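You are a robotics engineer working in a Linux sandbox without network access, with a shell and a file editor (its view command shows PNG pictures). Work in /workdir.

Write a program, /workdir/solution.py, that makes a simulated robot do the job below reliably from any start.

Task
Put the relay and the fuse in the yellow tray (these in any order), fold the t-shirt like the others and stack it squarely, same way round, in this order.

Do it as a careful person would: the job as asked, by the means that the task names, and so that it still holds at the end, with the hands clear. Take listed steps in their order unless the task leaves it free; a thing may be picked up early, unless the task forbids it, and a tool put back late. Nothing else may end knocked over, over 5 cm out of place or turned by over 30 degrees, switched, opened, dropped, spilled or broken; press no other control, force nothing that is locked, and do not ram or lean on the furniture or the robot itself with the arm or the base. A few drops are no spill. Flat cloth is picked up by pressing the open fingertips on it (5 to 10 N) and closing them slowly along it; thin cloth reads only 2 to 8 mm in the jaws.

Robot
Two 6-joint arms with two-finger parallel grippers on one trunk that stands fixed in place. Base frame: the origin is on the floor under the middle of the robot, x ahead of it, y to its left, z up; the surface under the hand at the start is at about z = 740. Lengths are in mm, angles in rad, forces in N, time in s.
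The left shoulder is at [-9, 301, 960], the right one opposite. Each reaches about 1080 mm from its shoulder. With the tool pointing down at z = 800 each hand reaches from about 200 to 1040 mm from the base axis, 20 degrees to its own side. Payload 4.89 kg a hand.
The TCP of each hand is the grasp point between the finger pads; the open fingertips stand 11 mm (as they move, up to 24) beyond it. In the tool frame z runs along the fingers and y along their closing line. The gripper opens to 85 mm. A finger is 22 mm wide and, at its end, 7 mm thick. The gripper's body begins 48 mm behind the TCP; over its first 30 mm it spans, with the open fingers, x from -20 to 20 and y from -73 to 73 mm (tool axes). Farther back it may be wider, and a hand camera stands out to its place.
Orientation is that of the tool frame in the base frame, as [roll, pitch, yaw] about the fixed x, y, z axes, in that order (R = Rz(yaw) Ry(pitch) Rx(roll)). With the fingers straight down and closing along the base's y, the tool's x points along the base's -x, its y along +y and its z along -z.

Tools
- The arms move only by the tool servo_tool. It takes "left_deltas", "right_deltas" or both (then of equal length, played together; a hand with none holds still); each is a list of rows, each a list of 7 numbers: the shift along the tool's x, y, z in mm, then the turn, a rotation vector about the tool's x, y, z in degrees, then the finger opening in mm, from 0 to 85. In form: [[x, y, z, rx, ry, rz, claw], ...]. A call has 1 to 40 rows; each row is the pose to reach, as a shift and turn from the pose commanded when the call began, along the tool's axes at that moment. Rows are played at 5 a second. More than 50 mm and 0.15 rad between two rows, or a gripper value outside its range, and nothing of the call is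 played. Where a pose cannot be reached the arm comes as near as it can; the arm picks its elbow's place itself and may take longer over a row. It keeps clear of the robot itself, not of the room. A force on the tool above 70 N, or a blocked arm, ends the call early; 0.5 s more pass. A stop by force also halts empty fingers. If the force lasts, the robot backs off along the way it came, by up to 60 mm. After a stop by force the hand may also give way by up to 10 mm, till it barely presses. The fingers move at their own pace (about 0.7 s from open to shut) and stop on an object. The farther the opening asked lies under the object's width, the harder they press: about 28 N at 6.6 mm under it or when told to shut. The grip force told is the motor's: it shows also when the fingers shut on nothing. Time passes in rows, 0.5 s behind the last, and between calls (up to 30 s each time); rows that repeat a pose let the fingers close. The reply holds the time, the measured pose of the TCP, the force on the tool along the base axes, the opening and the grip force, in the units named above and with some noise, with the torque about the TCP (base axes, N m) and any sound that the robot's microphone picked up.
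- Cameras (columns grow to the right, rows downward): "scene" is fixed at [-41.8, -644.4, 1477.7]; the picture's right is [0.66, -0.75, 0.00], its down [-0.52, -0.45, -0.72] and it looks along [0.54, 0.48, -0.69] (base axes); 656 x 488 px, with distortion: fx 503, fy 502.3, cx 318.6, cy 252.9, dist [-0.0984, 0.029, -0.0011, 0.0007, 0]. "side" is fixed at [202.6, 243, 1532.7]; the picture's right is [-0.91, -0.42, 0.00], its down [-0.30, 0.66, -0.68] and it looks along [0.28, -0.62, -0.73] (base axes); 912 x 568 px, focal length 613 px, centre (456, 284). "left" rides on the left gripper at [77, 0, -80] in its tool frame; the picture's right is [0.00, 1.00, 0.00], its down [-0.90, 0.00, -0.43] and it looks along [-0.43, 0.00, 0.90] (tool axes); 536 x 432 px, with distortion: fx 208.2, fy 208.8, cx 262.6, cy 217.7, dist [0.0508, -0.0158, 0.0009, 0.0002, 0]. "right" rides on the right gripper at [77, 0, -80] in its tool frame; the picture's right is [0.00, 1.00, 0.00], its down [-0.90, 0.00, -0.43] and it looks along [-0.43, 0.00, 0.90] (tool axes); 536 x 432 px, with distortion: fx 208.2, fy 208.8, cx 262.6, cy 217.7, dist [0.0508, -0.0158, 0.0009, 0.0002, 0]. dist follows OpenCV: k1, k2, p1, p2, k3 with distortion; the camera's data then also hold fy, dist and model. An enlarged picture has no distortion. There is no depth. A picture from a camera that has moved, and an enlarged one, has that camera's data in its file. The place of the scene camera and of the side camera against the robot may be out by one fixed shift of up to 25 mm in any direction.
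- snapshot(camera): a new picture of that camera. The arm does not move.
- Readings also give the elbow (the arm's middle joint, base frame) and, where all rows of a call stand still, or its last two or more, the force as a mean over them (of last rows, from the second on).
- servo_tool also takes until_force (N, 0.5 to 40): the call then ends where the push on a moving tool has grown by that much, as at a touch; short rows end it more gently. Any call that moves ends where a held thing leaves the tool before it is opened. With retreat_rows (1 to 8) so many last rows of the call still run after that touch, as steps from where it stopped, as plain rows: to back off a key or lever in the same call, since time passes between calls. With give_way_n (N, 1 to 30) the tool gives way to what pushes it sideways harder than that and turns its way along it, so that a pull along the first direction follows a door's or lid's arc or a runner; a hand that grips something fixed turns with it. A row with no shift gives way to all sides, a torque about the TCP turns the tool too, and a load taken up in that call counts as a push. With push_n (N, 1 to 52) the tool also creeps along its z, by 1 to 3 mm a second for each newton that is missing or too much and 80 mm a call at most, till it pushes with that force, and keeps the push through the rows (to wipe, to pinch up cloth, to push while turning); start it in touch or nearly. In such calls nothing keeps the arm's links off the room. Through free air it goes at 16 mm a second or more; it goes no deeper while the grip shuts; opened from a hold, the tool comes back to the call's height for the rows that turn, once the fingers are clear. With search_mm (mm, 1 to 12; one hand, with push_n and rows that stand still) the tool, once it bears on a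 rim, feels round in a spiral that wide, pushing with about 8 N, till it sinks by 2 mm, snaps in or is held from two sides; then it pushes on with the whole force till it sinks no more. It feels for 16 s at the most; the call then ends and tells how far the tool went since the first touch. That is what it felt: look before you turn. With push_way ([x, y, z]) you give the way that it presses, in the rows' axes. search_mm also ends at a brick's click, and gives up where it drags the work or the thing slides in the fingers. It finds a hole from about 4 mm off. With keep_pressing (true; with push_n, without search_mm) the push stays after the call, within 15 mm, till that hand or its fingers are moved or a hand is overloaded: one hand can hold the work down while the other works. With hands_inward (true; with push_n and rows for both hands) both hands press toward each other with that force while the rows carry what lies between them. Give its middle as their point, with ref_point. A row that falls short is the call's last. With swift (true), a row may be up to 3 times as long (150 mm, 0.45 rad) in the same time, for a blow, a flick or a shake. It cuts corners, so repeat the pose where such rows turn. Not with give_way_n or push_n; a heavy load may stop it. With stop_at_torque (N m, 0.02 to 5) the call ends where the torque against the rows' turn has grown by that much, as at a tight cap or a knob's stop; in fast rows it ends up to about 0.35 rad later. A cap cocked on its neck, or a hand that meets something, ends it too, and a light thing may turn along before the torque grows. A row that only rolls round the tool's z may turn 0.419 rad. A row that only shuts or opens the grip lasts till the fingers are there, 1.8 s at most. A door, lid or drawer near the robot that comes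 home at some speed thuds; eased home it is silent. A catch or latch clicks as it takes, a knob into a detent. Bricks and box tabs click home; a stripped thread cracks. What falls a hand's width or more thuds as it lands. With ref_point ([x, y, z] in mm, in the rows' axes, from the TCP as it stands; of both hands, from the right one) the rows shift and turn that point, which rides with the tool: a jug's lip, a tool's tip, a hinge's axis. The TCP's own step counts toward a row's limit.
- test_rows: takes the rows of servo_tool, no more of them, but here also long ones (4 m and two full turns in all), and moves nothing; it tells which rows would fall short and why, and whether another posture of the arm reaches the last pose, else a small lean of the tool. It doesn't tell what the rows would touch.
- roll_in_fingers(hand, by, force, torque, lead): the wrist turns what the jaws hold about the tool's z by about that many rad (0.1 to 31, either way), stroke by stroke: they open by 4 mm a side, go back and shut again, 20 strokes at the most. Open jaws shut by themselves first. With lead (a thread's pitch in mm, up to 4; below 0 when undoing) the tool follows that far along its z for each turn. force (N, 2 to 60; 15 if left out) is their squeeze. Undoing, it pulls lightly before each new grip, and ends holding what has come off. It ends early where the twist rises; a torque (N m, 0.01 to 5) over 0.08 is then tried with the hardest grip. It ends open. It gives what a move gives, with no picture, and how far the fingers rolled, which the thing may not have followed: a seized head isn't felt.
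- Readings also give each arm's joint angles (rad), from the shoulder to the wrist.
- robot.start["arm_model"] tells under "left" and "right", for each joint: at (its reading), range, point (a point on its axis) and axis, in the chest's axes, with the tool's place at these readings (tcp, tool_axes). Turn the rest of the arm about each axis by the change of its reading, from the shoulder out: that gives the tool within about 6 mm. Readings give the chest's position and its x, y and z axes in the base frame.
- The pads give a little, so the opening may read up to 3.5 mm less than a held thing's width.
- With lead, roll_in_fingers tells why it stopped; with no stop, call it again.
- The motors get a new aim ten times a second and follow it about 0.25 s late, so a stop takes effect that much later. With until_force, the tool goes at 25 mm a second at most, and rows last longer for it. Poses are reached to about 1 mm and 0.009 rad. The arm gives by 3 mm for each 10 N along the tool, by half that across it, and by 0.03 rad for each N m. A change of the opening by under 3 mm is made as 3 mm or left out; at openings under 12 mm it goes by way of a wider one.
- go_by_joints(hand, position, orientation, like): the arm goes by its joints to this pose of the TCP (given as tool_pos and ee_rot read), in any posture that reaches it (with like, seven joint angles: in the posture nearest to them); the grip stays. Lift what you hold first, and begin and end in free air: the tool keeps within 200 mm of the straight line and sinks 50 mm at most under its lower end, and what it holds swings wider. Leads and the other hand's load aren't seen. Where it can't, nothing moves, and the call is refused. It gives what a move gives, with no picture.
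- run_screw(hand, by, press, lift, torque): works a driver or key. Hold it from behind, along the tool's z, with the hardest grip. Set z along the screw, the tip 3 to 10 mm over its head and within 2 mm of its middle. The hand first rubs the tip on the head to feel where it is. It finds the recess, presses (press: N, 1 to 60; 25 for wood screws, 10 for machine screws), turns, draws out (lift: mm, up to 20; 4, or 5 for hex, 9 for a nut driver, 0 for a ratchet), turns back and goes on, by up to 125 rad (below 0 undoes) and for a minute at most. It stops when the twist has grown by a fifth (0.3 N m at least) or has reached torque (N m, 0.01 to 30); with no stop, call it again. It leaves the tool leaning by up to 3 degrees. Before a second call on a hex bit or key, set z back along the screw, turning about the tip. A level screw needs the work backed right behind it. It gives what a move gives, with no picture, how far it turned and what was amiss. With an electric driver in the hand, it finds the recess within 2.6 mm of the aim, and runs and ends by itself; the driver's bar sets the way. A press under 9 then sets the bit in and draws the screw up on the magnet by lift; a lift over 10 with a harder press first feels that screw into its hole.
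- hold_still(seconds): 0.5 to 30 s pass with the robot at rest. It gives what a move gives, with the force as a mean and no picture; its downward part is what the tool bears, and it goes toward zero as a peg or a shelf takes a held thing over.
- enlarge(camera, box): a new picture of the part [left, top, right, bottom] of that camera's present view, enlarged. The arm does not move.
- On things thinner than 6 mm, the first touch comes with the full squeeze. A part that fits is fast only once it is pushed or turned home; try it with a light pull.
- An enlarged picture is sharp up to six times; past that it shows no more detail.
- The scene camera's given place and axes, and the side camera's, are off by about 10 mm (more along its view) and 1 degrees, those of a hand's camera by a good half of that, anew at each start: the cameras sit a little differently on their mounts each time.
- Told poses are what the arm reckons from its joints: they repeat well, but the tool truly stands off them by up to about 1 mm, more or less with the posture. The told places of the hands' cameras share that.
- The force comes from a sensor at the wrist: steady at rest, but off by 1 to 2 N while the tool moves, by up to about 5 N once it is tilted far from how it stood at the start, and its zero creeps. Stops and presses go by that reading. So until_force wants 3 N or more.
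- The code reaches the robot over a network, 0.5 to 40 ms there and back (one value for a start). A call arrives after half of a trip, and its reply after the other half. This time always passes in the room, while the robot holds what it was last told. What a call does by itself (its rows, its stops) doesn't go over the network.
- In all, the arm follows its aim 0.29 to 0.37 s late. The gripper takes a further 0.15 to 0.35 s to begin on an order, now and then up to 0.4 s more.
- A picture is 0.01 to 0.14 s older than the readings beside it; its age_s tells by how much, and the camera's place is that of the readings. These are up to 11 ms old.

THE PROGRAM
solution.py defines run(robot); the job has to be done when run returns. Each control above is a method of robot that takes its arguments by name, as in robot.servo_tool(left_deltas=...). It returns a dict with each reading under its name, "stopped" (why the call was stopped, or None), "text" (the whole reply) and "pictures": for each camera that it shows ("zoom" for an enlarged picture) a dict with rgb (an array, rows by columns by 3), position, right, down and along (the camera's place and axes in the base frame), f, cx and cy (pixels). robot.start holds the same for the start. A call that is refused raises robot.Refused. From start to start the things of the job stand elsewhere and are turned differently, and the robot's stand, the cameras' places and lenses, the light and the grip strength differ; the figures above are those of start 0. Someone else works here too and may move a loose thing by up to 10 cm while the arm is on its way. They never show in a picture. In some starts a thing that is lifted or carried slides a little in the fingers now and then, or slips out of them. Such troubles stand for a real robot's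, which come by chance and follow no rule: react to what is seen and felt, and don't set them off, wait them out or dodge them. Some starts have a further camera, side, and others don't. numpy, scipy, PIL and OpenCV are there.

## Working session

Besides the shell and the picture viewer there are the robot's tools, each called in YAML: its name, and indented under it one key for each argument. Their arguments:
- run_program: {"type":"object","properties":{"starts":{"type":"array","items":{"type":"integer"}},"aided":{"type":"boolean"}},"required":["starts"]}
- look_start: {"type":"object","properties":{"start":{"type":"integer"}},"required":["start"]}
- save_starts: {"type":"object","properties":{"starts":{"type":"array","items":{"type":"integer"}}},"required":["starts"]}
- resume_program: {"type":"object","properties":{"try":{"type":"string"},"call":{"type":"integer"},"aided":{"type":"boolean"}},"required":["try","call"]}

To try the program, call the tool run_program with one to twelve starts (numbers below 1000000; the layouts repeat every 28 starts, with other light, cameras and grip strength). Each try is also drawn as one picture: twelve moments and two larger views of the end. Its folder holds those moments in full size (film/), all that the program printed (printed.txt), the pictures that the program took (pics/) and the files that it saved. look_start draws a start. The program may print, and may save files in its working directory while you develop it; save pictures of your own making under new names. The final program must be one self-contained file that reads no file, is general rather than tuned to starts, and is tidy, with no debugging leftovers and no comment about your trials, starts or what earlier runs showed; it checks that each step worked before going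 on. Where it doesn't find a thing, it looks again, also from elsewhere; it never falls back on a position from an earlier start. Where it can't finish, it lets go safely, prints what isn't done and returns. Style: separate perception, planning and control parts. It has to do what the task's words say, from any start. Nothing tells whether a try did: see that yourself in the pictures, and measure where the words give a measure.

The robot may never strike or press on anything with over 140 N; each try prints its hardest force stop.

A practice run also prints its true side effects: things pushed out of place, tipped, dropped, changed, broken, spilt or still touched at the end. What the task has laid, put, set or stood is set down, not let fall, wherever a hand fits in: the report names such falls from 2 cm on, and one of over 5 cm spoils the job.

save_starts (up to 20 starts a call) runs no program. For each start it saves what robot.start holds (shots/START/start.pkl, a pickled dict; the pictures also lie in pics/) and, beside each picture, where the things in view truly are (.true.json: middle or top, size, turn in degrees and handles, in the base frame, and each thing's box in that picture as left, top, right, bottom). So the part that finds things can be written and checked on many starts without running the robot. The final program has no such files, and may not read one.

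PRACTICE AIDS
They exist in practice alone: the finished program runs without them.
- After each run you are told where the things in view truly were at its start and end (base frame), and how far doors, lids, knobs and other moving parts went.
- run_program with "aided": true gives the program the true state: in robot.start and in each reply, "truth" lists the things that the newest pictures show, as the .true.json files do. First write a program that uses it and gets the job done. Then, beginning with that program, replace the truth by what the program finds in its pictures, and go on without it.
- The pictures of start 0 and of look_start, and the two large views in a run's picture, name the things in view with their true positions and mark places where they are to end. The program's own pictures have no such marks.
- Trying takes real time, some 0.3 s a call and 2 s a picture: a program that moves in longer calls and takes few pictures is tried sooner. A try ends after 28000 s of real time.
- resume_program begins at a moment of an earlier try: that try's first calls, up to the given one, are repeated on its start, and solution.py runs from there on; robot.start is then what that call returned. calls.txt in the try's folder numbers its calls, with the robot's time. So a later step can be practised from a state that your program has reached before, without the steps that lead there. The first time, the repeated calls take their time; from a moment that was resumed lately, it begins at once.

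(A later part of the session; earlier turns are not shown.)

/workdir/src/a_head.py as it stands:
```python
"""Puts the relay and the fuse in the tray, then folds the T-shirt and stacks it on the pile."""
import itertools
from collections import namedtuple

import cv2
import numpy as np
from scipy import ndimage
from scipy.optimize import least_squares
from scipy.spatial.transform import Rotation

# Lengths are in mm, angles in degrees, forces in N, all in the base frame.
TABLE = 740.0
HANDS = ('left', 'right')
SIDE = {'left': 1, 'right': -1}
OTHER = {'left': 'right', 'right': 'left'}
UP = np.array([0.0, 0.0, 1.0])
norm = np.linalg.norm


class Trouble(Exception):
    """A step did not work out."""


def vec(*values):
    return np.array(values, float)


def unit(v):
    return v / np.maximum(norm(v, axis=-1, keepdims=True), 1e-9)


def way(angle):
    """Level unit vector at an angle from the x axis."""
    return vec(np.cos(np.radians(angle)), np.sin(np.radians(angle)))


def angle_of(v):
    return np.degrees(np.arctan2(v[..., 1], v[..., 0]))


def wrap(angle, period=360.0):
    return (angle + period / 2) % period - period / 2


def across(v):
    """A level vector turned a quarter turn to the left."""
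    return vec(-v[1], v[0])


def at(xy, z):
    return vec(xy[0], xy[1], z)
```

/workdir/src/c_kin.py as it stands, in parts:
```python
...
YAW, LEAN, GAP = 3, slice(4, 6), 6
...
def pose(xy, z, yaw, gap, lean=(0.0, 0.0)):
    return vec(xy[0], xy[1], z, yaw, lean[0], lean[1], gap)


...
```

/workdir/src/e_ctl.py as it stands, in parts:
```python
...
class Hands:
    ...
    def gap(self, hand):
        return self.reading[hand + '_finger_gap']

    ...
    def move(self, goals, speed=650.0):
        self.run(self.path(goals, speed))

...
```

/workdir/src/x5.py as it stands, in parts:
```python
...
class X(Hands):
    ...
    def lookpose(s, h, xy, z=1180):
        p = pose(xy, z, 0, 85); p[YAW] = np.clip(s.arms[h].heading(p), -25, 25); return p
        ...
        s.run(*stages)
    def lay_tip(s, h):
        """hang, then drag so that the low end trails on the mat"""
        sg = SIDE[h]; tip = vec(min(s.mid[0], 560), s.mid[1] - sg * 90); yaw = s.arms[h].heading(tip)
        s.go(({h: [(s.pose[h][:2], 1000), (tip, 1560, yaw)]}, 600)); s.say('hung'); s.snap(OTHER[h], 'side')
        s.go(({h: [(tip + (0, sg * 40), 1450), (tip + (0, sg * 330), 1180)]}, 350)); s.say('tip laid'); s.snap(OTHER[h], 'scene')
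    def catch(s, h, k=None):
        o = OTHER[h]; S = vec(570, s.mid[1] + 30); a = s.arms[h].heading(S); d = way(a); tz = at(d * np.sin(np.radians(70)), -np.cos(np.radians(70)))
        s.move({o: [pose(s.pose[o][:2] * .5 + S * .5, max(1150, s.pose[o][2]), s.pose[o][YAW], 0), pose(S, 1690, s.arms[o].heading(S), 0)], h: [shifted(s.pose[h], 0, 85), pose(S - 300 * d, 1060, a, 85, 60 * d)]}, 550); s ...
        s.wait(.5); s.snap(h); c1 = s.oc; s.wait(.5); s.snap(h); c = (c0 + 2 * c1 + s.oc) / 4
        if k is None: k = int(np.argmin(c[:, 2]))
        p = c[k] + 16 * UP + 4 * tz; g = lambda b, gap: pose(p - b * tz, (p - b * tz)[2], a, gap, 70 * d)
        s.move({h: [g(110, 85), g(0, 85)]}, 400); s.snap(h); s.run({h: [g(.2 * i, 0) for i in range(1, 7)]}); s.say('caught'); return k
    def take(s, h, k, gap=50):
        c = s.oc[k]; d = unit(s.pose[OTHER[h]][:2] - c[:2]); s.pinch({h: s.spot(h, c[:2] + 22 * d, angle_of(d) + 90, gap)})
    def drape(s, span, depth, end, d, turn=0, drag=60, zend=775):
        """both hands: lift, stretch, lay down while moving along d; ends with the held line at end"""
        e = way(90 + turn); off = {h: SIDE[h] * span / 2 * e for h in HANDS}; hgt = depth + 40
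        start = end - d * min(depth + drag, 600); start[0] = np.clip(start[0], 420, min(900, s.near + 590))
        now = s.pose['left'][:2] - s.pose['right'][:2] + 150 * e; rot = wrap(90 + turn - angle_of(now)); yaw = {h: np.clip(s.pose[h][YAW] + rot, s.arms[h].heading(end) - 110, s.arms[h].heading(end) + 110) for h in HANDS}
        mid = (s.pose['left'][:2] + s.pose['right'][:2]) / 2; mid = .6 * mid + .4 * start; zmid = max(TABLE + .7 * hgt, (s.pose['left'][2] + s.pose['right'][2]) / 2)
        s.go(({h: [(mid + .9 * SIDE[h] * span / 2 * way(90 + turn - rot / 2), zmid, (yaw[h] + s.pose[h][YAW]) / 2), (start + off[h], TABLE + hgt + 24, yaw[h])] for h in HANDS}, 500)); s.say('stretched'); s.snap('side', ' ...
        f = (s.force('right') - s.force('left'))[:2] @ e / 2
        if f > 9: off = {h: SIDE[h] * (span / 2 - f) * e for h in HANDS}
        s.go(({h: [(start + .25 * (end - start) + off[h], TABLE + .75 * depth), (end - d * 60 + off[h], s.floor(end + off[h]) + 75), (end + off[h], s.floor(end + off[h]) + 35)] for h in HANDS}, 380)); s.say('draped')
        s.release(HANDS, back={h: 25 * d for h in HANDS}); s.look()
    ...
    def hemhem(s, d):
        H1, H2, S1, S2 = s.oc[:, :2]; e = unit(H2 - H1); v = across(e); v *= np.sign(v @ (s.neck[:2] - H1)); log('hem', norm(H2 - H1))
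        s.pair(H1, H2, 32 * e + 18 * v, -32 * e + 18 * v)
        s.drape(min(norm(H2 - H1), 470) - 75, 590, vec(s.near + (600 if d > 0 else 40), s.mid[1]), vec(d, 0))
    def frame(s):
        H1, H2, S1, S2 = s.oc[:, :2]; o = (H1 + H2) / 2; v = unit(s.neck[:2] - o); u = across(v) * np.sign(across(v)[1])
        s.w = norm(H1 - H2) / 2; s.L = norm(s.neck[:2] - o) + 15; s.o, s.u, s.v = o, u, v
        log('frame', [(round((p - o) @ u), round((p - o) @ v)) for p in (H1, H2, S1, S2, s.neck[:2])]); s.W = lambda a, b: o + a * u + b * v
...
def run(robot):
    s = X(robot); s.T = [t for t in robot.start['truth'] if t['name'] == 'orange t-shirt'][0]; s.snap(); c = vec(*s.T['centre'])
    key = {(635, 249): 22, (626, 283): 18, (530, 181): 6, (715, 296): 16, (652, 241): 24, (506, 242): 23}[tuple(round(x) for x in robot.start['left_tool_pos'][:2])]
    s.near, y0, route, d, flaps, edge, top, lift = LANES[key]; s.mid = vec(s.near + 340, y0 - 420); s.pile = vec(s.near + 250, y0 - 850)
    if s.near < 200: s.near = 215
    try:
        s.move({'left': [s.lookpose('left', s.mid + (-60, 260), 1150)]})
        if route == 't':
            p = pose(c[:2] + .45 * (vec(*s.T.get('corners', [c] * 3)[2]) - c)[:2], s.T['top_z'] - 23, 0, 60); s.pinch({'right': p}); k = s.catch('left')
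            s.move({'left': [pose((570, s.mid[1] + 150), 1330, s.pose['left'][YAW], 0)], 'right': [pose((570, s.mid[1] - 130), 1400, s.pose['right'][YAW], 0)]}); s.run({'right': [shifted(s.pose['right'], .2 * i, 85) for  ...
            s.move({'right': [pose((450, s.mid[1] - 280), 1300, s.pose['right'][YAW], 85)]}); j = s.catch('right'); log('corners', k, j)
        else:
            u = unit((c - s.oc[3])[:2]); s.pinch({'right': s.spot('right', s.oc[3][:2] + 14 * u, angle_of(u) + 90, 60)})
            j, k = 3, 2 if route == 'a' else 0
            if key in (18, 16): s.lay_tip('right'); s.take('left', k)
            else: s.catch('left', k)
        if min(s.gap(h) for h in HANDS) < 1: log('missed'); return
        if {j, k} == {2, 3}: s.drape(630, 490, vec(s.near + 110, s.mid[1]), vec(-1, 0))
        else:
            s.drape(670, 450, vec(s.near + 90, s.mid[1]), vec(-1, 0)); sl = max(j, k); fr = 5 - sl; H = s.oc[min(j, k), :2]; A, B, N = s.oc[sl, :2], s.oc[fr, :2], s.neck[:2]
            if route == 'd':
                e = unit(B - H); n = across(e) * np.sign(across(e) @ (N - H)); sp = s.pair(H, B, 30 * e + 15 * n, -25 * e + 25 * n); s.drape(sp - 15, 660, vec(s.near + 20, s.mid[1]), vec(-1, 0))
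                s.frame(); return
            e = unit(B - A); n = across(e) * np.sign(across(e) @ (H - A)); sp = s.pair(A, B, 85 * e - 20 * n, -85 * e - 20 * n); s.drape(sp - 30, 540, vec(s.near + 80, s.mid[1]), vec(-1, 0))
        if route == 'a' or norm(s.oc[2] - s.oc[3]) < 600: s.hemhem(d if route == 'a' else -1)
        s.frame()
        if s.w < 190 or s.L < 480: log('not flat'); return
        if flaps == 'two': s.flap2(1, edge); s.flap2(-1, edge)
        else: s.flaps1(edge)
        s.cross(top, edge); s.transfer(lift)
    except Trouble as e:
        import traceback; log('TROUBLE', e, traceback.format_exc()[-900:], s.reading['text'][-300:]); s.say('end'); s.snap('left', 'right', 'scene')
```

```bash
cd /workdir; python3 - <<'E'
import cv2,numpy as np
a=[cv2.imread(f'/tmp/s/{s}/film0.jpg') for s in (22,23)]
cv2.imwrite('view/a.jpg',cv2.resize(np.vstack([a[0][260:1040],a[1][260:1040]]),None,fx=.8,fy=.8,interpolation=cv2.INTER_AREA))
E
tail -12 /tmp/s/22/log.txt | cut -c1-160;  tail -8 /tmp/s/6/log.txt | cut -c1-160
```

```text
hem 386.4194612076364
     [[754, 16, 754], [772, -370, 741], [361, 196, 741], [371, -442, 794]] [ 284. -166.  741.] top 817.9850082397461 open None
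[t=27.9 real=10] down: L [738, -17, 764] F[-0.1, 0.0, 4.7] g45.0 R [752, -339, 764] F[-0.1, 0.7, 4.2] g45.0
[t=30.0 real=11] pinched: L [738, -17, 767] F[-0.5, -2.0, 1.5] g12.0 R [752, -339, 767] F[-0.0, 2.0, 2.3] g8.0
[t=32.5 real=12] stretched: L [420, -9, 1394] F[0.4, -0.5, -0.7] g12.0 R [420, -321, 1394] F[-0.1, 1.0, -1.2] g8.0
     [[424, 23, 1386], [423, -357, 1334], [273, 135, 980], [322, -393, 983]] [ 405. -132.  914.] top 1409.38623046875 open None
[t=35.7 real=13] draped: L [840, -9, 775] F[-0.5, -0.4, 0.3] g12.0 R [840, -321, 775] F[-0.2, -0.3, 0.3] g8.0
[t=37.6 real=14] released: L [865, -9, 869] F[-0.3, 0.8, -0.1] g45.0 R [865, -321, 869] F[0.3, -0.2, -0.1] g45.0
[t=39.5 real=15] look: L [511, 5, 1180] F[-0.3, 0.3, 0.4] g85.0 R [511, -335, 1180] F[-0.4, 0.2, 0.2] g85.0
     [[784, 42, 748], [803, -351, 741], [446, 119, 741], [513, -433, 760]] [ 482. -117.  748.] top 820.6524047851562 open None
frame [(194, 33), (-194, -33), (230, 378), (-310, 245), (0, 314)]
not flat
[t=6.6 real=2] pinched: L [470, 45, 1150] F[-0.1, 0.1, 0.4] g85.0 R [571, -382, 767] F[-0.1, -0.2, 2.3] g8.0
[t=9.7 real=3] hung: L [341, 8, 1060] F[-0.0, -0.4, 0.4] g85.0 R [570, -185, 1690] F[-0.3, -0.2, -1.8] g8.0
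     [[531, -319, 982], [600, -92, 1146], [644, -120, 973], [588, -179, 1695]] [ 684. -164. 1341.] top 1695.1930541992188 open None
     [[573, -339, 984], [636, -104, 1146], [700, -129, 978], [588, -179, 1695]] [ 710. -161. 1349.] top 1695.4986572265625 open None
     [[560, -327, 982], [633, -97, 1147], [694, -123, 978], [588, -179, 1696]] [ 707. -160. 1348.] top 1695.56396484375 open None
     [[698, -324, 988], [582, -91, 1150], [647, -66, 978], [586, -179, 1695]] [ 675.  -87. 1348.] top 1695.4449462890625 open None
[t=15.6 real=5] caught: L [561, -333, 998] F[-0.6, 0.1, 0.3] g0.0 R [570, -185, 1690] F[0.2, 0.4, -0.9] g8.0
missed
```

View /workdir/view/a.jpg

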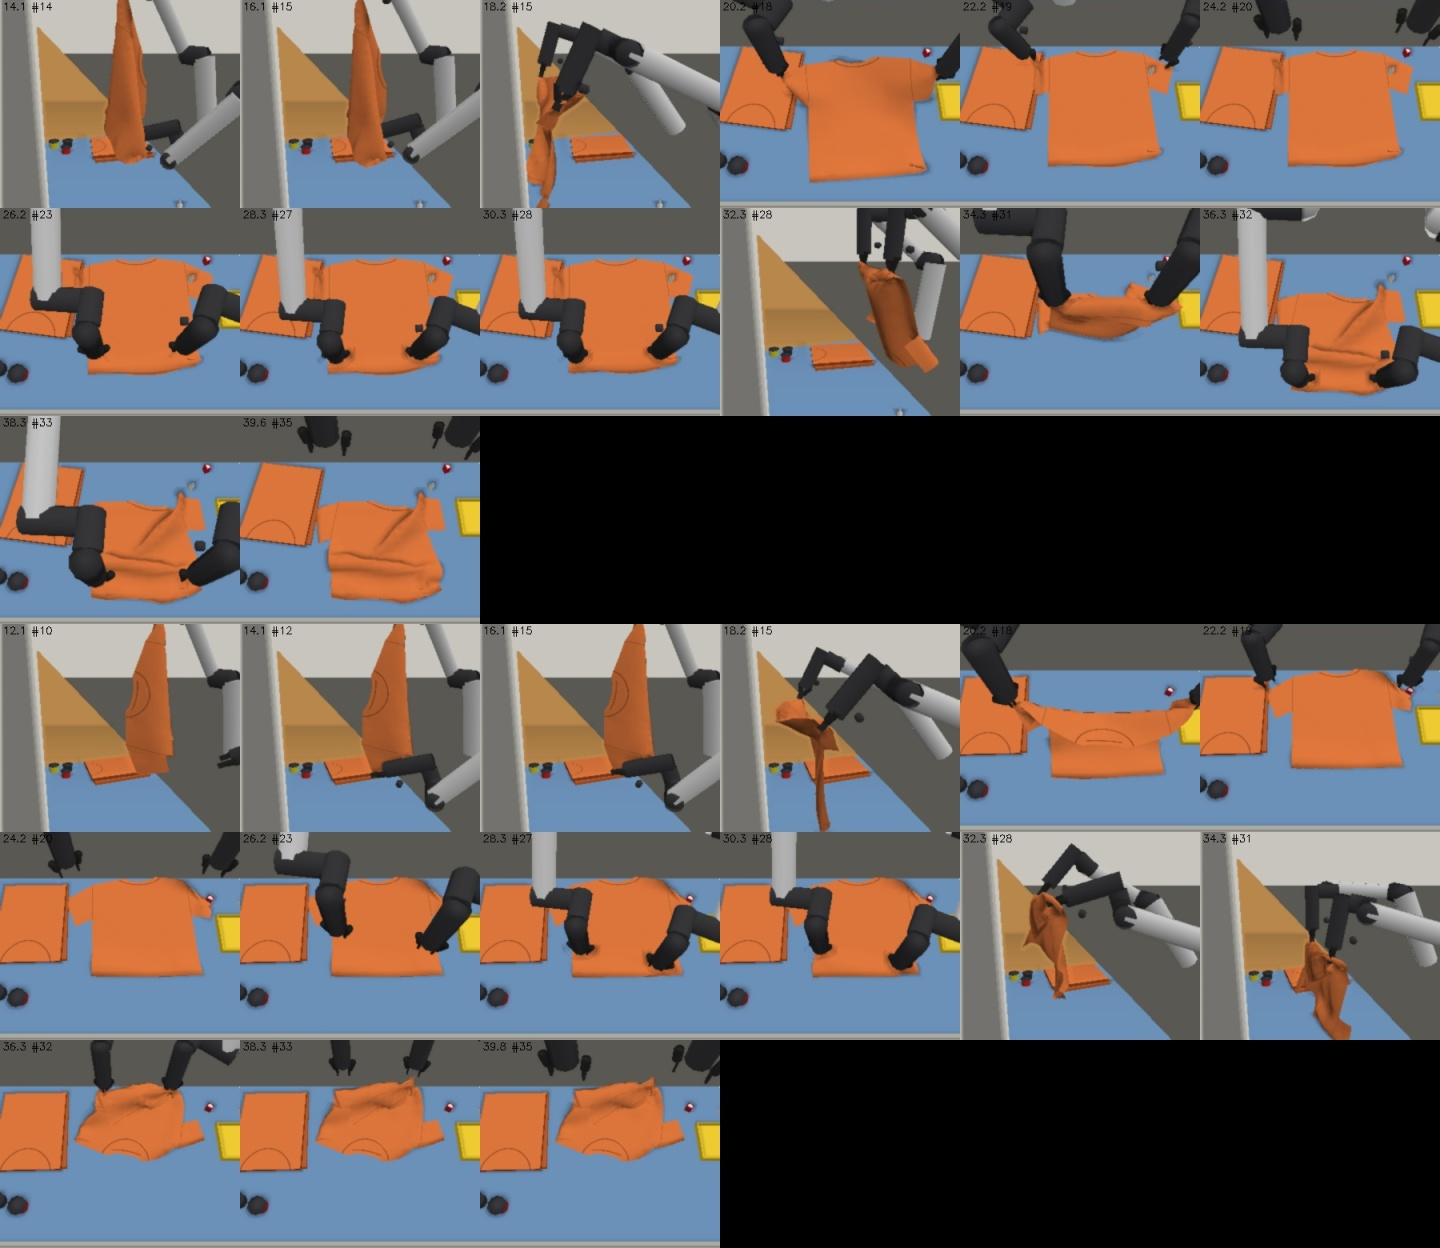

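```bash
cd /workdir/src; python3 - <<'E'
s=open('x5.py').read()
s=s.replace("start = end - d * min(depth + drag, 600); start[0] = np.clip(start[0], 420, min(900, s.near + 590))","start = end - d * (depth + drag); start[0] = np.clip(start[0], 420, min(1010, s.near + 650))").replace("drag=60","drag=130")
s=s.replace("(start + .25 * (end - start) + off[h], TABLE + .75 * depth)","(start + .22 * (end - start) + off[h], TABLE + .88 * depth)")
s=s.replace("vec(s.near + (600 if d > 0 else 40), s.mid[1]), vec(d, 0))","vec(s.near + 25, s.mid[1]), vec(-1, 0))")
s=s.replace("s.drape(630, 490, vec(s.near + 110,","s.drape(630, 490, vec(s.near + 90,")
s=s.replace("if route == 'a' or norm(s.oc[2] - s.oc[3]) < 600: s.hemhem(d if route == 'a' else -1)\n        s.frame()","s.frame()\n        if d < 0 or s.w < 205 or s.L < 540 or norm(s.oc[2] - s.oc[3]) < 600: s.hemhem(-1); s.frame()")
s=s.replace("            else: s.catch('left', k)","            else:\n                s.catch('left', k)\n                if s.gap('left') < 1: s.lay_tip('right'); s.take('left', k)")
s=s.replace("    def lay_tip(s, h):","    def lay_tip(s, h):\n        if s.pose[OTHER[h]][GAP] < 80: s.move({OTHER[h]: [s.lookpose(OTHER[h], s.mid + (-60, -SIDE[h] * 300), 1150)]})")
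s=s.replace("s.move({'left': [s.lookpose('left', s.mid + (-60, 260), 1150)]})","s.move({'left': [s.lookpose('left', s.mid + (-60, 330), 1150)]})")
s=s.replace("p = pose(c[:2] + .45 * (vec(*s.T.get('corners', [c] * 3)[2]) - c)[:2], s.T['top_z'] - 23, 0, 60)","p = pose(c[:2] + .45 * (vec(*s.T.get('corners', [c] * 3)[2]) - c)[:2], max(765, s.T['top_z'] - 23 - 40 * ('corners' not in s.T)), 0, 60)")
open('x5.py','w').write(s)
E
cat a_head.py c_kin.py e_ctl.py x5.py > ../solution.py; cd ../sim;  time python3 run.py ../solution.py 22,18,6,16,24,23 aided=1 heap=4 film=2 | cut -c1-420; grep -A12 -E "TROUBLE|WHY|not flat|missed" /tmp/s/*/log.txt | grep -E "WHY|TROUBLE|, in (run|take|pair|drape|flap|cross|trans|look)|not flat|missed" | cut -c1-330
```

```text
22: {ok: False, edges: [111.0, 143.0, 607.0, -327.0], top: 22, fill: 0.3, front: True, neck: [265.0, 526.0], tray: [False, False], t: 51, awake: 43, clear: 83} real 18 [(17.6, cloth on wall), (31.1, cloth on tray), (31.8, cloth on wall)] 
18: {ok: False, edges: [305.0, -446.0, 534.0, -363.0], top: 614, fill: 0.05, front: False, neck: [373.0, 509.0], tray: [False, False], t: 35, awake: 27, clear: 207} real 12 [(19.3, cloth on wall), (32.4, SHORT left too far [ 940.  -58. 1394.]), (33.2, cloth on tray), (34.0, cloth on wall)] 
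6: {ok: False, edges: [-134.0, 18.0, 432.0, -319.0], top: 53, fill: 0.32, front: True, neck: [-127.0, 370.0], tray: [False, False], t: 54, awake: 51, clear: 128} real 24 [(30.9, cloth on wall), (31.2, WALL left part 8), (31.2, TENSION 20), (31.3, TENSION 21), (31.4, TENSION 22), (31.4, WALL right part 7)] 
16: {ok: False, edges: [-209.0, 72.0, 687.0, -548.0], top: 51, fill: 0.0, front: False, neck: [-128.0, 499.0], tray: [False, False], t: 28, awake: 25, clear: 91} real 12 [(19.5, TENSION 20), (19.5, TENSION 21), (19.5, TENSION 22), (19.6, TENSION 23), (19.6, TENSION 24), (19.6, TENSION 25)] 
24: {ok: False, edges: [106.0, -268.0, 587.0, -562.0], top: 554, fill: 0.0, front: False, neck: [169.0, 584.0], tray: [False, False], t: 20, awake: 19, clear: 150} real 9 [(18.4, cloth on tray)] 
23: {ok: False, edges: [174.0, 51.0, 702.0, -287.0], top: -1, fill: 0.23, front: False, neck: [-217.0, 488.0], tray: [False, False], t: 31, awake: 27, clear: 191} real 11 [(18.0, cloth on wall)] 
/tmp/s/16/log.txt:TROUBLE pair too close Traceback (most recent call last):
/tmp/s/16/log.txt-  File "/tmp/prog2860.py", line 442, in run
/tmp/s/16/log.txt-  File "/tmp/prog2860.py", line 378, in pair
/tmp/s/18/log.txt:TROUBLE a move was cut short: out of reach File "/tmp/prog2860.py", line 383, in hemhem
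/tmp/s/18/log.txt-  File "/tmp/prog2860.py", line 371, in drape
/tmp/s/18/log.txt-  File "/tmp/prog2860.py", line 277, in run
/tmp/s/22/log.txt:WHY [('left', np.float64(7.0), [270.0, -334.0, 872.0, -88.0, 0.0, 0.0, 45.0], np.float64(98.0)), ('right', np.float64(107.0), [510.0, -335.0, 1180.0, -6.0, 0.0, 0.0, 85.0], np.float64(98.0))] -34.0 [[270.0, -334.0, 872.0, -88.0, 0.0, 0.0, 45.0], [705.0, -379.0, 872.0, -88.0, 0.0, 0.0, 45.0]]
/tmp/s/22/log.txt:TROUBLE the arms have no room for a move lap2(1, edge); s.flap2(-1, edge)
/tmp/s/22/log.txt-  File "/tmp/prog2860.py", line 395, in flap2
/tmp/s/23/log.txt:WHY [('left', np.float64(-74.0), [1010.0, -64.0, 1394.0, -29.0, 83.0, -30.0, 0.0], np.float64(66.0)), ('right', np.float64(8.0), [959.0, -374.0, 1020.0, 7.0, 10.0, -1.0, 0.0], np.float64(68.0))] 200.0 [[951.0, -92.0, 1181.0, -26.0, 57.0, -24.0, 0.0], [965.0, -364.0, 1181.0, 6.0, 28.0, -2.0, 0.0]]
/tmp/s/23/log.txt:TROUBLE the arms have no room for a move n(norm(H2 - H1), 470) - 75, 590, vec(s.near + 25, s.mid[1]), vec(-1, 0))
/tmp/s/23/log.txt-  File "/tmp/prog2860.py", line 371, in drape
/tmp/s/24/log.txt:WHY [('left', np.float64(-4.0), [570.0, -185.0, 1690.0, -40.0, 76.0, -64.0, 0.0], np.float64(512.0)), ('right', np.float64(-98.0), [347.0, -346.0, 1158.0, 11.0, 35.0, 7.0, 85.0], np.float64(3.0))] 244.0 [[570.0, -180.0, 1662.0, -40.0, 72.0, -60.0, 0.0], [289.0, -261.0, 1078.0, 11.0, 5.0, 5.0, 85.0]]
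/tmp/s/24/log.txt:TROUBLE the arms have no room for a move s', k, j)
/tmp/s/6/log.txt:TROUBLE pair too close Traceback (most recent call last):
/tmp/s/6/log.txt-  File "/tmp/prog2860.py", line 446, in run
/tmp/s/6/log.txt-  File "/tmp/prog2860.py", line 378, in pair
real	0m46.605s
user	1m24.254s
sys	0m0.612s
```

```bash
cd /workdir; ls -la . src sim dev runs; wc -l src/* sim/*.py; nproc; free -g
```

```text
.:
total 68
drwxr-xr-x 10 agent agent  4096 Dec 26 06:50 .
drwxr-xr-x 22 root  root   4096 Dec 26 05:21 ..
drwxr-xr-x  2 agent agent  4096 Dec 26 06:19 dev
drwxr-xr-x  2 agent agent  4096 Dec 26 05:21 pics
drwxr-xr-x 32 agent agent  4096 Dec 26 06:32 runs
drwxr-xr-x 30 agent agent  4096 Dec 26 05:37 shots
drwxr-xr-x  2 agent agent  4096 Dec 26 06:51 sim
-rw-r--r--  1 agent agent 27062 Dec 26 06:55 solution.py
drwxr-xr-x  2 agent agent  4096 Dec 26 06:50 src
drwxr-xr-x  3 agent agent  4096 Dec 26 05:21 start0
drwxr-xr-x  2 agent agent  4096 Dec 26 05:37 view

dev:
total 48
drwxr-xr-x  2 agent agent 4096 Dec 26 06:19 .
drwxr-xr-x 10 agent agent 4096 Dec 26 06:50 ..
-rw-r--r--  1 agent agent  768 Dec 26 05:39 e1.py
-rw-r--r--  1 agent agent  794 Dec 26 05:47 e2.py
-rw-r--r--  1 agent agent 2575 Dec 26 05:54 e3.py
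-rw-r--r--  1 agent agent 2085 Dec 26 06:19 e4.py
-rw-r--r--  1 agent agent 3824 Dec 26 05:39 lib0.py
-rw-r--r--  1 agent agent 5442 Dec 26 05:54 lib1.py
-rw-r--r--  1 agent agent 1429 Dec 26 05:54 mock0.py
-rw-r--r--  1 agent agent  978 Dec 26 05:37 mont.py
-rw-r--r--  1 agent agent 1341 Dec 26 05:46 ortho.py

runs:
total 128
drwxr-xr-x 32 agent agent 4096 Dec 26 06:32 .
drwxr-xr-x 10 agent agent 4096 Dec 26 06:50 ..
drwxr-xr-x  4 agent agent 4096 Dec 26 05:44 003_start7
drwxr-xr-x  4 agent agent 4096 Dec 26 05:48 004_start0
drwxr-xr-x  4 agent agent 4096 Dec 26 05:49 004_start10
drwxr-xr-x  4 agent agent 4096 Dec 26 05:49 004_start11
drwxr-xr-x  4 agent agent 4096 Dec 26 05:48 004_start12
drwxr-xr-x  4 agent agent 4096 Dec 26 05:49 004_start13
drwxr-xr-x  4 agent agent 4096 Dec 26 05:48 004_start15
drwxr-xr-x  4 agent agent 4096 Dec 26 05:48 004_start17
drwxr-xr-x  4 agent agent 4096 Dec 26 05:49 004_start2
drwxr-xr-x  4 agent agent 4096 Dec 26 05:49 004_start20
drwxr-xr-x  4 agent agent 4096 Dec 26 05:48 004_start3
drwxr-xr-x  4 agent agent 4096 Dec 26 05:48 004_start5
drwxr-xr-x  4 agent agent 4096 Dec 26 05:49 004_start8
drwxr-xr-x  4 agent agent 4096 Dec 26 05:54 005_start18
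drwxr-xr-x  4 agent agent 4096 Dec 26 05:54 005_start20
drwxr-xr-x  4 agent agent 4096 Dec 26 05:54 005_start22
drwxr-xr-x  4 agent agent 4096 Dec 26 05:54 005_start24
drwxr-xr-x  4 agent agent 4096 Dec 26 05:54 005_start6
drwxr-xr-x  4 agent agent 4096 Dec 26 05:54 005_start7
drwxr-xr-x  4 agent agent 4096 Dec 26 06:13 006_start18
drwxr-xr-x  4 agent agent 4096 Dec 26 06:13 006_start20
drwxr-xr-x  4 agent agent 4096 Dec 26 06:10 006_start22
drwxr-xr-x  4 agent agent 4096 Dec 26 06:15 006_start24
drwxr-xr-x  4 agent agent 4096 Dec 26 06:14 006_start6
drwxr-xr-x  4 agent agent 4096 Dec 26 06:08 006_start7
drwxr-xr-x  4 agent agent 4096 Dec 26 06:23 007_start20
drwxr-xr-x  4 agent agent 4096 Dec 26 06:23 007_start22
drwxr-xr-x  4 agent agent 4096 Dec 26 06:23 007_start6
drwxr-xr-x  4 agent agent 4096 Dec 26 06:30 008_start6
drwxr-xr-x  4 agent agent 4096 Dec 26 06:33 009_start20

sim:
total 220
drwxr-xr-x  2 agent agent  4096 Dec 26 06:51 .
drwxr-xr-x 10 agent agent  4096 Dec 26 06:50 ..
-rw-r--r--  1 agent agent 13283 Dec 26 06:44 cloth.py
-rw-r--r--  1 agent agent 24032 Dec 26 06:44 heap0.npy
-rw-r--r--  1 agent agent 24032 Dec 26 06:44 heap1.npy
-rw-r--r--  1 agent agent 24032 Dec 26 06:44 heap2.npy
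-rw-r--r--  1 agent agent 24032 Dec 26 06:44 heap3.npy
-rw-r--r--  1 agent agent 24032 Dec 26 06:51 heap4.npy
-rw-r--r--  1 agent agent 13826 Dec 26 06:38 jit.py
-rw-r--r--  1 agent agent  6193 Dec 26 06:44 layouts.json
-rw-r--r--  1 agent agent   620 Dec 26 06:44 mkheap.py
-rw-r--r--  1 agent agent   503 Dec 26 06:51 mkheap2.py
-rw-r--r--  1 agent agent   885 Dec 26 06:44 mklay.py
-rw-r--r--  1 agent agent  1933 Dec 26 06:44 run.py
-rw-r--r--  1 agent agent  1106 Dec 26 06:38 t0.py
-rw-r--r--  1 agent agent   675 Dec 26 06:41 t1.py
-rw-r--r--  1 agent agent 26248 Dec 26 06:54 world.py

src:
total 40
drwxr-xr-x  2 agent agent  4096 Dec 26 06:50 .
drwxr-xr-x 10 agent agent  4096 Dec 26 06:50 ..
-rw-r--r--  1 agent agent  1196 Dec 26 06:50 a_head.py
-rw-r--r--  1 agent agent  7847 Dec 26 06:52 c_kin.py
-rw-r--r--  1 agent agent  3832 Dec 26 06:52 e_ctl.py
-rw-r--r--  1 agent agent 14187 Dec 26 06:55 x5.py
   52 src/a_head.py
  156 src/c_kin.py
   79 src/e_ctl.py
  165 src/x5.py
  200 sim/cloth.py
  221 sim/jit.py
   11 sim/mkheap.py
    9 sim/mkheap2.py
   12 sim/mklay.py
   27 sim/run.py
   25 sim/t0.py
   16 sim/t1.py
  262 sim/world.py
 1235 total
2
               total        used        free      shared  buff/cache   available
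Mem:               3           0           3           0           0           3
Swap:              0           0           0
```

```bash
cd /workdir; cat src/a_head.py src/c_kin.py src/e_ctl.py
```

```text
"""Puts the relay and the fuse in the tray, then folds the T-shirt and stacks it on the pile."""
import itertools
from collections import namedtuple

import cv2
import numpy as np
from scipy import ndimage
from scipy.optimize import least_squares
from scipy.spatial.transform import Rotation

# Lengths are in mm, angles in degrees, forces in N, all in the base frame.
TABLE = 740.0
HANDS = ('left', 'right')
SIDE = {'left': 1, 'right': -1}
OTHER = {'left': 'right', 'right': 'left'}
UP = np.array([0.0, 0.0, 1.0])
norm = np.linalg.norm


class Trouble(Exception):
    """A step did not work out."""


def vec(*values):
    return np.array(values, float)


def unit(v):
    return v / np.maximum(norm(v, axis=-1, keepdims=True), 1e-9)


def way(angle):
    """Level unit vector at an angle from the x axis."""
    return vec(np.cos(np.radians(angle)), np.sin(np.radians(angle)))


def angle_of(v):
    return np.degrees(np.arctan2(v[..., 1], v[..., 0]))


def wrap(angle, period=360.0):
    return (angle + period / 2) % period - period / 2


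def across(v):
    """A level vector turned a quarter turn to the left."""
    return vec(-v[1], v[0])


def at(xy, z):
    return vec(xy[0], xy[1], z)


# ======================================================================================
# Planning: arm geometry and paths
# ======================================================================================
# A hand's pose is [x, y, z, yaw, lean x, lean y, gap]. At yaw 0 the fingers close along y; the
# lean is the level direction in which the fingers point, scaled by their angle from straight down.
YAW, LEAN, GAP = 3, slice(4, 6), 6
FINGERS_DOWN = np.diag([-1.0, 1.0, -1.0])


def pose(xy, z, yaw, gap, lean=(0.0, 0.0)):
    return vec(xy[0], xy[1], z, yaw, lean[0], lean[1], gap)


def shifted(p, dz=0.0, gap=None, xy=None):
    q = p.copy()
    q[2] += dz
    if gap is not None:
        q[GAP] = gap
    if xy is not None:
        q[:2] = xy
    return q


def lean_rotation(lean):
    return Rotation.from_rotvec(np.c_[lean[:, 1], -lean[:, 0], np.zeros(len(lean))], degrees=True)


def tool_axes(poses):
    spin = Rotation.from_rotvec(np.outer(poses[:, YAW], UP), degrees=True)
    return (lean_rotation(poses[:, LEAN]) * spin).as_matrix() @ FINGERS_DOWN


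def fingertip(gap):
    """How far the fingertips stand beyond the TCP."""
    return 24.0 - 13.0 * (gap / 85.0) ** 2


class Arm:
    """Closed-form geometry of one arm."""
    UPPER, FORE, OFFSET, WRIST, HAND = 425.0, 392.0, 134.0, 100.0, 242.0
    NEAREST, FARTHEST, SPIN = 245.0, 800.0, 163.0
    RADII = vec(62, 60, 45, 44, 44, 44, 22, 16, 16)

    def __init__(self, name, start):
        self.name, self.side = name, SIDE[name]
        self.base = vec(*start['chest position']) + start['arm_model'][name]['point'][0]

    def heading(self, point):
        d = point[..., :2] - self.base[:2]
        return angle_of(d) + self.side * np.degrees(np.arcsin(np.minimum(1, self.OFFSET / norm(d, axis=-1))))

    def wrist(self, points, pointing):
        """The wrist's two joints, the arm's level direction and the link between the joints."""
        outer = points - self.HAND * pointing
        a = np.radians(self.heading(outer))
        ahead = np.stack([np.cos(a), np.sin(a), 0 * a], -1)
        link = unit(np.cross(pointing, np.cross(UP, ahead)))
        return outer - self.WRIST * link, outer, ahead, link

    def stretch(self, points, lean):
        """Distance from the shoulder to the wrist."""
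        tilt = np.radians(norm(lean, axis=-1, keepdims=True))
        pointing = np.concatenate([unit(lean) * np.sin(tilt), -np.cos(tilt)], -1)
        inner, _, ahead, _ = self.wrist(points, pointing)
        d = inner - self.base
        out = (d * ahead).sum(-1)
        return np.where((out < 120) & (d[..., 2] < 350), out, np.hypot(out, d[..., 2]))

    def leaned(self, poses):
        """The poses with as much more lean along the arm as it takes to reach them."""
        extra = np.arange(-50.0, 101.0, 2.0)
        a = np.radians(self.heading(poses))
        ahead = np.c_[np.cos(a), np.sin(a)]
        leans = poses[:, None, LEAN] + extra[:, None] * ahead[:, None]
        length = self.stretch(poses[:, None, :3], leans)
        miss = np.maximum(np.maximum(length - self.FARTHEST, self.NEAREST - length) - 0.01, 0)
        out = poses.copy()
        out[:, LEAN] = leans[np.arange(len(poses)), np.argmin(10 * miss + abs(extra), 1)]
        return out

    def shape(self, poses):
        """Room left to the arm's limits at each pose, and its links as line segments."""
        axes, p = tool_axes(poses), poses[:, :3]
        x, y, z = axes[..., 0], axes[..., 1], axes[..., 2]
        inner, outer, ahead, link = self.wrist(p, z)
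        out, rise = ((inner - self.base) * ahead).sum(1), inner[:, 2] - self.base[2]
        length = np.hypot(out, rise)
        bend = np.clip((self.UPPER ** 2 + length ** 2 - self.FORE ** 2) / (2 * self.UPPER * length), -1, 1)
        lift = (np.arctan2(rise, out) + np.arccos(bend))[:, None]
        elbow = self.base + self.UPPER * (np.cos(lift) * ahead + np.sin(lift) * UP)
        inward = -self.side * np.cross(UP, ahead)
        spin = np.degrees(np.arctan2(-(y * link).sum(1), -(x * link).sum(1)))
        turned = poses[:, YAW] - angle_of(ahead)
        spin = turned + wrap(spin - turned)
        back = elbow + 138 * inward
        trunk = np.maximum(self.side * back[:, 1] - 170, back[:, 0] - 60)
        room = np.min([self.FARTHEST + 8 - length, length - self.NEAREST + 30, 3 * (self.SPIN - abs(spin)), trunk], 0)
        half = poses[:, GAP, None]
        links = [(self.base + 138 * inward, back), (back, elbow), (elbow, inner - 127 * inward),
                 (inner - 165 * inward, inner - 30 * inward), (inner - 30 * link, outer - 30 * link),
                 (outer - 25 * z, p - 85 * z), (p + 77 * x - 12 * y - 90 * z, p + 77 * x + 12 * y - 90 * z)]
        links += [(p + s * (0.3 * half + 30) * y - 45 * z, p + s * (half / 2 + 2) * y + 6 * z) for s in (1, -1)]
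        return room, np.stack([np.stack(ends, 1) for ends in links], 1)

    def pose_of(self, position, axes, gap):
        pointing = axes[:, 2]
        lean = unit(pointing[:2]) * np.degrees(np.arctan2(norm(pointing[:2]), -pointing[2]))
        level = lean_rotation(lean[None]).as_matrix()[0].T @ axes @ FINGERS_DOWN
        heading = self.heading(position - self.HAND * pointing)
        return pose(position, position[2], heading + wrap(angle_of(level[:, 0]) - heading), gap, lean)


def link_distance(first, second):
    """Least gap between the links of two arms, pose by pose."""
    a, b = first[:, :, None], second[:, None]
    u, v, w = a[..., 1, :] - a[..., 0, :], b[..., 1, :] - b[..., 0, :], a[..., 0, :] - b[..., 0, :]
    uu, uv, vv, uw, vw = ((i * j).sum(-1) for i, j in ((u, u), (u, v), (v, v), (u, w), (v, w)))
    s = np.clip((uv * vw - vv * uw) / (uu * vv - uv * uv + 1e-6), 0, 1)
    t = np.clip((uv * s + vw) / vv, 0, 1)
    s = np.clip((uv * t - uw) / uu, 0, 1)
    gaps = norm(w + s[..., None] * u - t[..., None] * v, axis=-1) - Arm.RADII[:, None] - Arm.RADII
    return gaps.min((1, 2))


def spare_room(arms, paths):
    """Least room to any limit or to the other arm along paths of equal length; below 0 is no good."""
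    (room_l, links_l), (room_r, links_r) = (arms[h].shape(paths[h]) for h in HANDS)
    low = min((links[:, 2:7, :, 2].min(2) - Arm.RADII[2:7]).min() for links in (links_l, links_r)) - TABLE - 22
    return min(room_l.min() + 40 * (room_l.min() > 0), room_r.min() + 40 * (room_r.min() > 0), 3 * low,
               link_distance(links_l, links_r).min() - 25)


def densify(arms, waypoints, step=12.0):
    """Closely spaced, reachable poses through waypoints that both hands pass together."""
    count = max(len(w) for w in waypoints.values())
    full = {h: np.array(list(w) + [w[-1]] * (count - len(w))) for h, w in waypoints.items()}
    scale = vec(1, 1, 1, 4, 4, 4, 0.3)
    lengths = np.max([norm(np.diff(w, axis=0) * scale, axis=1) for w in full.values()], 0)
    marks = [i + np.arange(n) / n for i, n in enumerate(np.maximum(1, np.ceil(lengths / step)).astype(int))]
    marks = np.concatenate(marks + [[count - 1]])
    return {h: arms[h].leaned(np.stack([np.interp(marks, np.arange(count), c) for c in w.T], 1))
            for h, w in full.items()}


def timed(paths, speed, turn_rate=95.0, ramp=0.5):
    """Poses a fifth of a second apart along dense paths, easing in and out."""
    spans = np.max([np.maximum(norm(np.diff(p[:, :3], axis=0), axis=1) / speed,
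                               norm(np.diff(p[:, 3:6], axis=0), axis=1) / turn_rate) for p in paths.values()], 0)
    clock = np.r_[0, np.cumsum(np.maximum(spans, 1e-4))]
    count = max(1, int(np.ceil((clock[-1] + min(ramp, clock[-1])) / 0.2)))
    middles = (np.arange(count) + 0.5) * 0.2
    pace = np.minimum(1, np.minimum(middles, middles[::-1]) / ramp)
    marks = np.cumsum(pace) / pace.sum() * clock[-1]
    return {h: np.stack([np.interp(marks, clock, c) for c in p.T], 1) for h, p in paths.items()}


# ======================================================================================
# Control
# ======================================================================================
class Hands:
    """Moves both hands and keeps track of where they were told to be."""

    def __init__(self, robot):
        self.robot, self.reading = robot, robot.start
        self.arms = {h: Arm(h, robot.start) for h in HANDS}
        self.pose = {h: self.measured(h, min(85.0, robot.start[h + '_finger_gap'])) for h in HANDS}

    def measured(self, hand, gap):
        axes = Rotation.from_euler('xyz', self.reading[hand + '_ee_rot']).as_matrix()
        return self.arms[hand].pose_of(vec(*self.reading[hand + '_tool_pos']), axes, gap)

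    def gap(self, hand):
        return self.reading[hand + '_finger_gap']

    def force(self, hand):
        return vec(*self.reading[hand + '_contact_force'])

    def play(self, rows, **options):
        """Plays poses at five a second. Returns why the robot stopped early, or None."""
        count = len(next(iter(rows.values())))
        for first in range(0, count, 40):
            arguments, swift = dict(options), False
            for hand, poses in rows.items():
                poses = np.vstack([self.pose[hand], poses[first:first + 40]])
                axes = tool_axes(poses)
                turns = Rotation.from_matrix(axes[0].T @ axes)
                swift |= norm(np.diff(poses[:, :3], axis=0), axis=1).max() > 49
                swift |= (turns[:-1].inv() * turns[1:]).magnitude().max() > 0.147
                arguments[hand + '_deltas'] = np.c_[(poses[1:, :3] - poses[0, :3]) @ axes[0],
                                                    turns[1:].as_rotvec(degrees=True), poses[1:, GAP]].tolist()
            if swift:
                arguments['swift'] = True
            self.reading = self.robot.servo_tool(**arguments)
            why = self.reading['stopped'] or ('out of reach' if 'out of reach' in self.reading['text'] else None)
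            for hand, poses in rows.items():
                goal = poses[first:first + 40][-1]
                gap = goal[GAP] if not why or self.pose[hand][GAP] == goal[GAP] else self.gap(hand)
                seen = self.measured(hand, gap)
                self.pose[hand] = seen if why or norm(seen[:3] - goal[:3]) > 15 else goal.copy()
            if why:
                return why
        return None

    def path(self, goals, speed, start=None):
        """Rows from the present poses through the waypoints, checked for reach and clearance."""
        start = start or self.pose
        dense = densify(self.arms, {h: [start[h]] + list(goals.get(h, [])) for h in HANDS})
        if spare_room(self.arms, {h: p[2::3] if len(p) > 3 else p for h, p in dense.items()}) < -12:
            self.why(dense)
            raise Trouble('the arms have no room for a move')
        return timed({h: dense[h] for h in goals}, speed)

    def run(self, *stages, **options):
        """Plays stages of rows as one move; a hand that a stage leaves out holds still in it."""
        last = dict(self.pose)
        rows = {h: [] for stage in stages for h in stage}
        for stage in stages:
            count = len(next(iter(stage.values())))
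            for hand in rows:
                rows[hand] += list(stage.get(hand, [last[hand]] * count))
                last[hand] = rows[hand][-1]
        why = self.play({h: self.arms[h].leaned(np.array(r)) for h, r in rows.items()}, **options)
        if why:
            raise Trouble('a move was cut short: %s' % why)

    def move(self, goals, speed=650.0):
        self.run(self.path(goals, speed))

    def wait(self, seconds):
        self.reading = self.robot.hold_still(seconds=seconds)

    def picture(self, hand):
        return self.robot.snapshot(camera=hand)['pictures'][hand]
```

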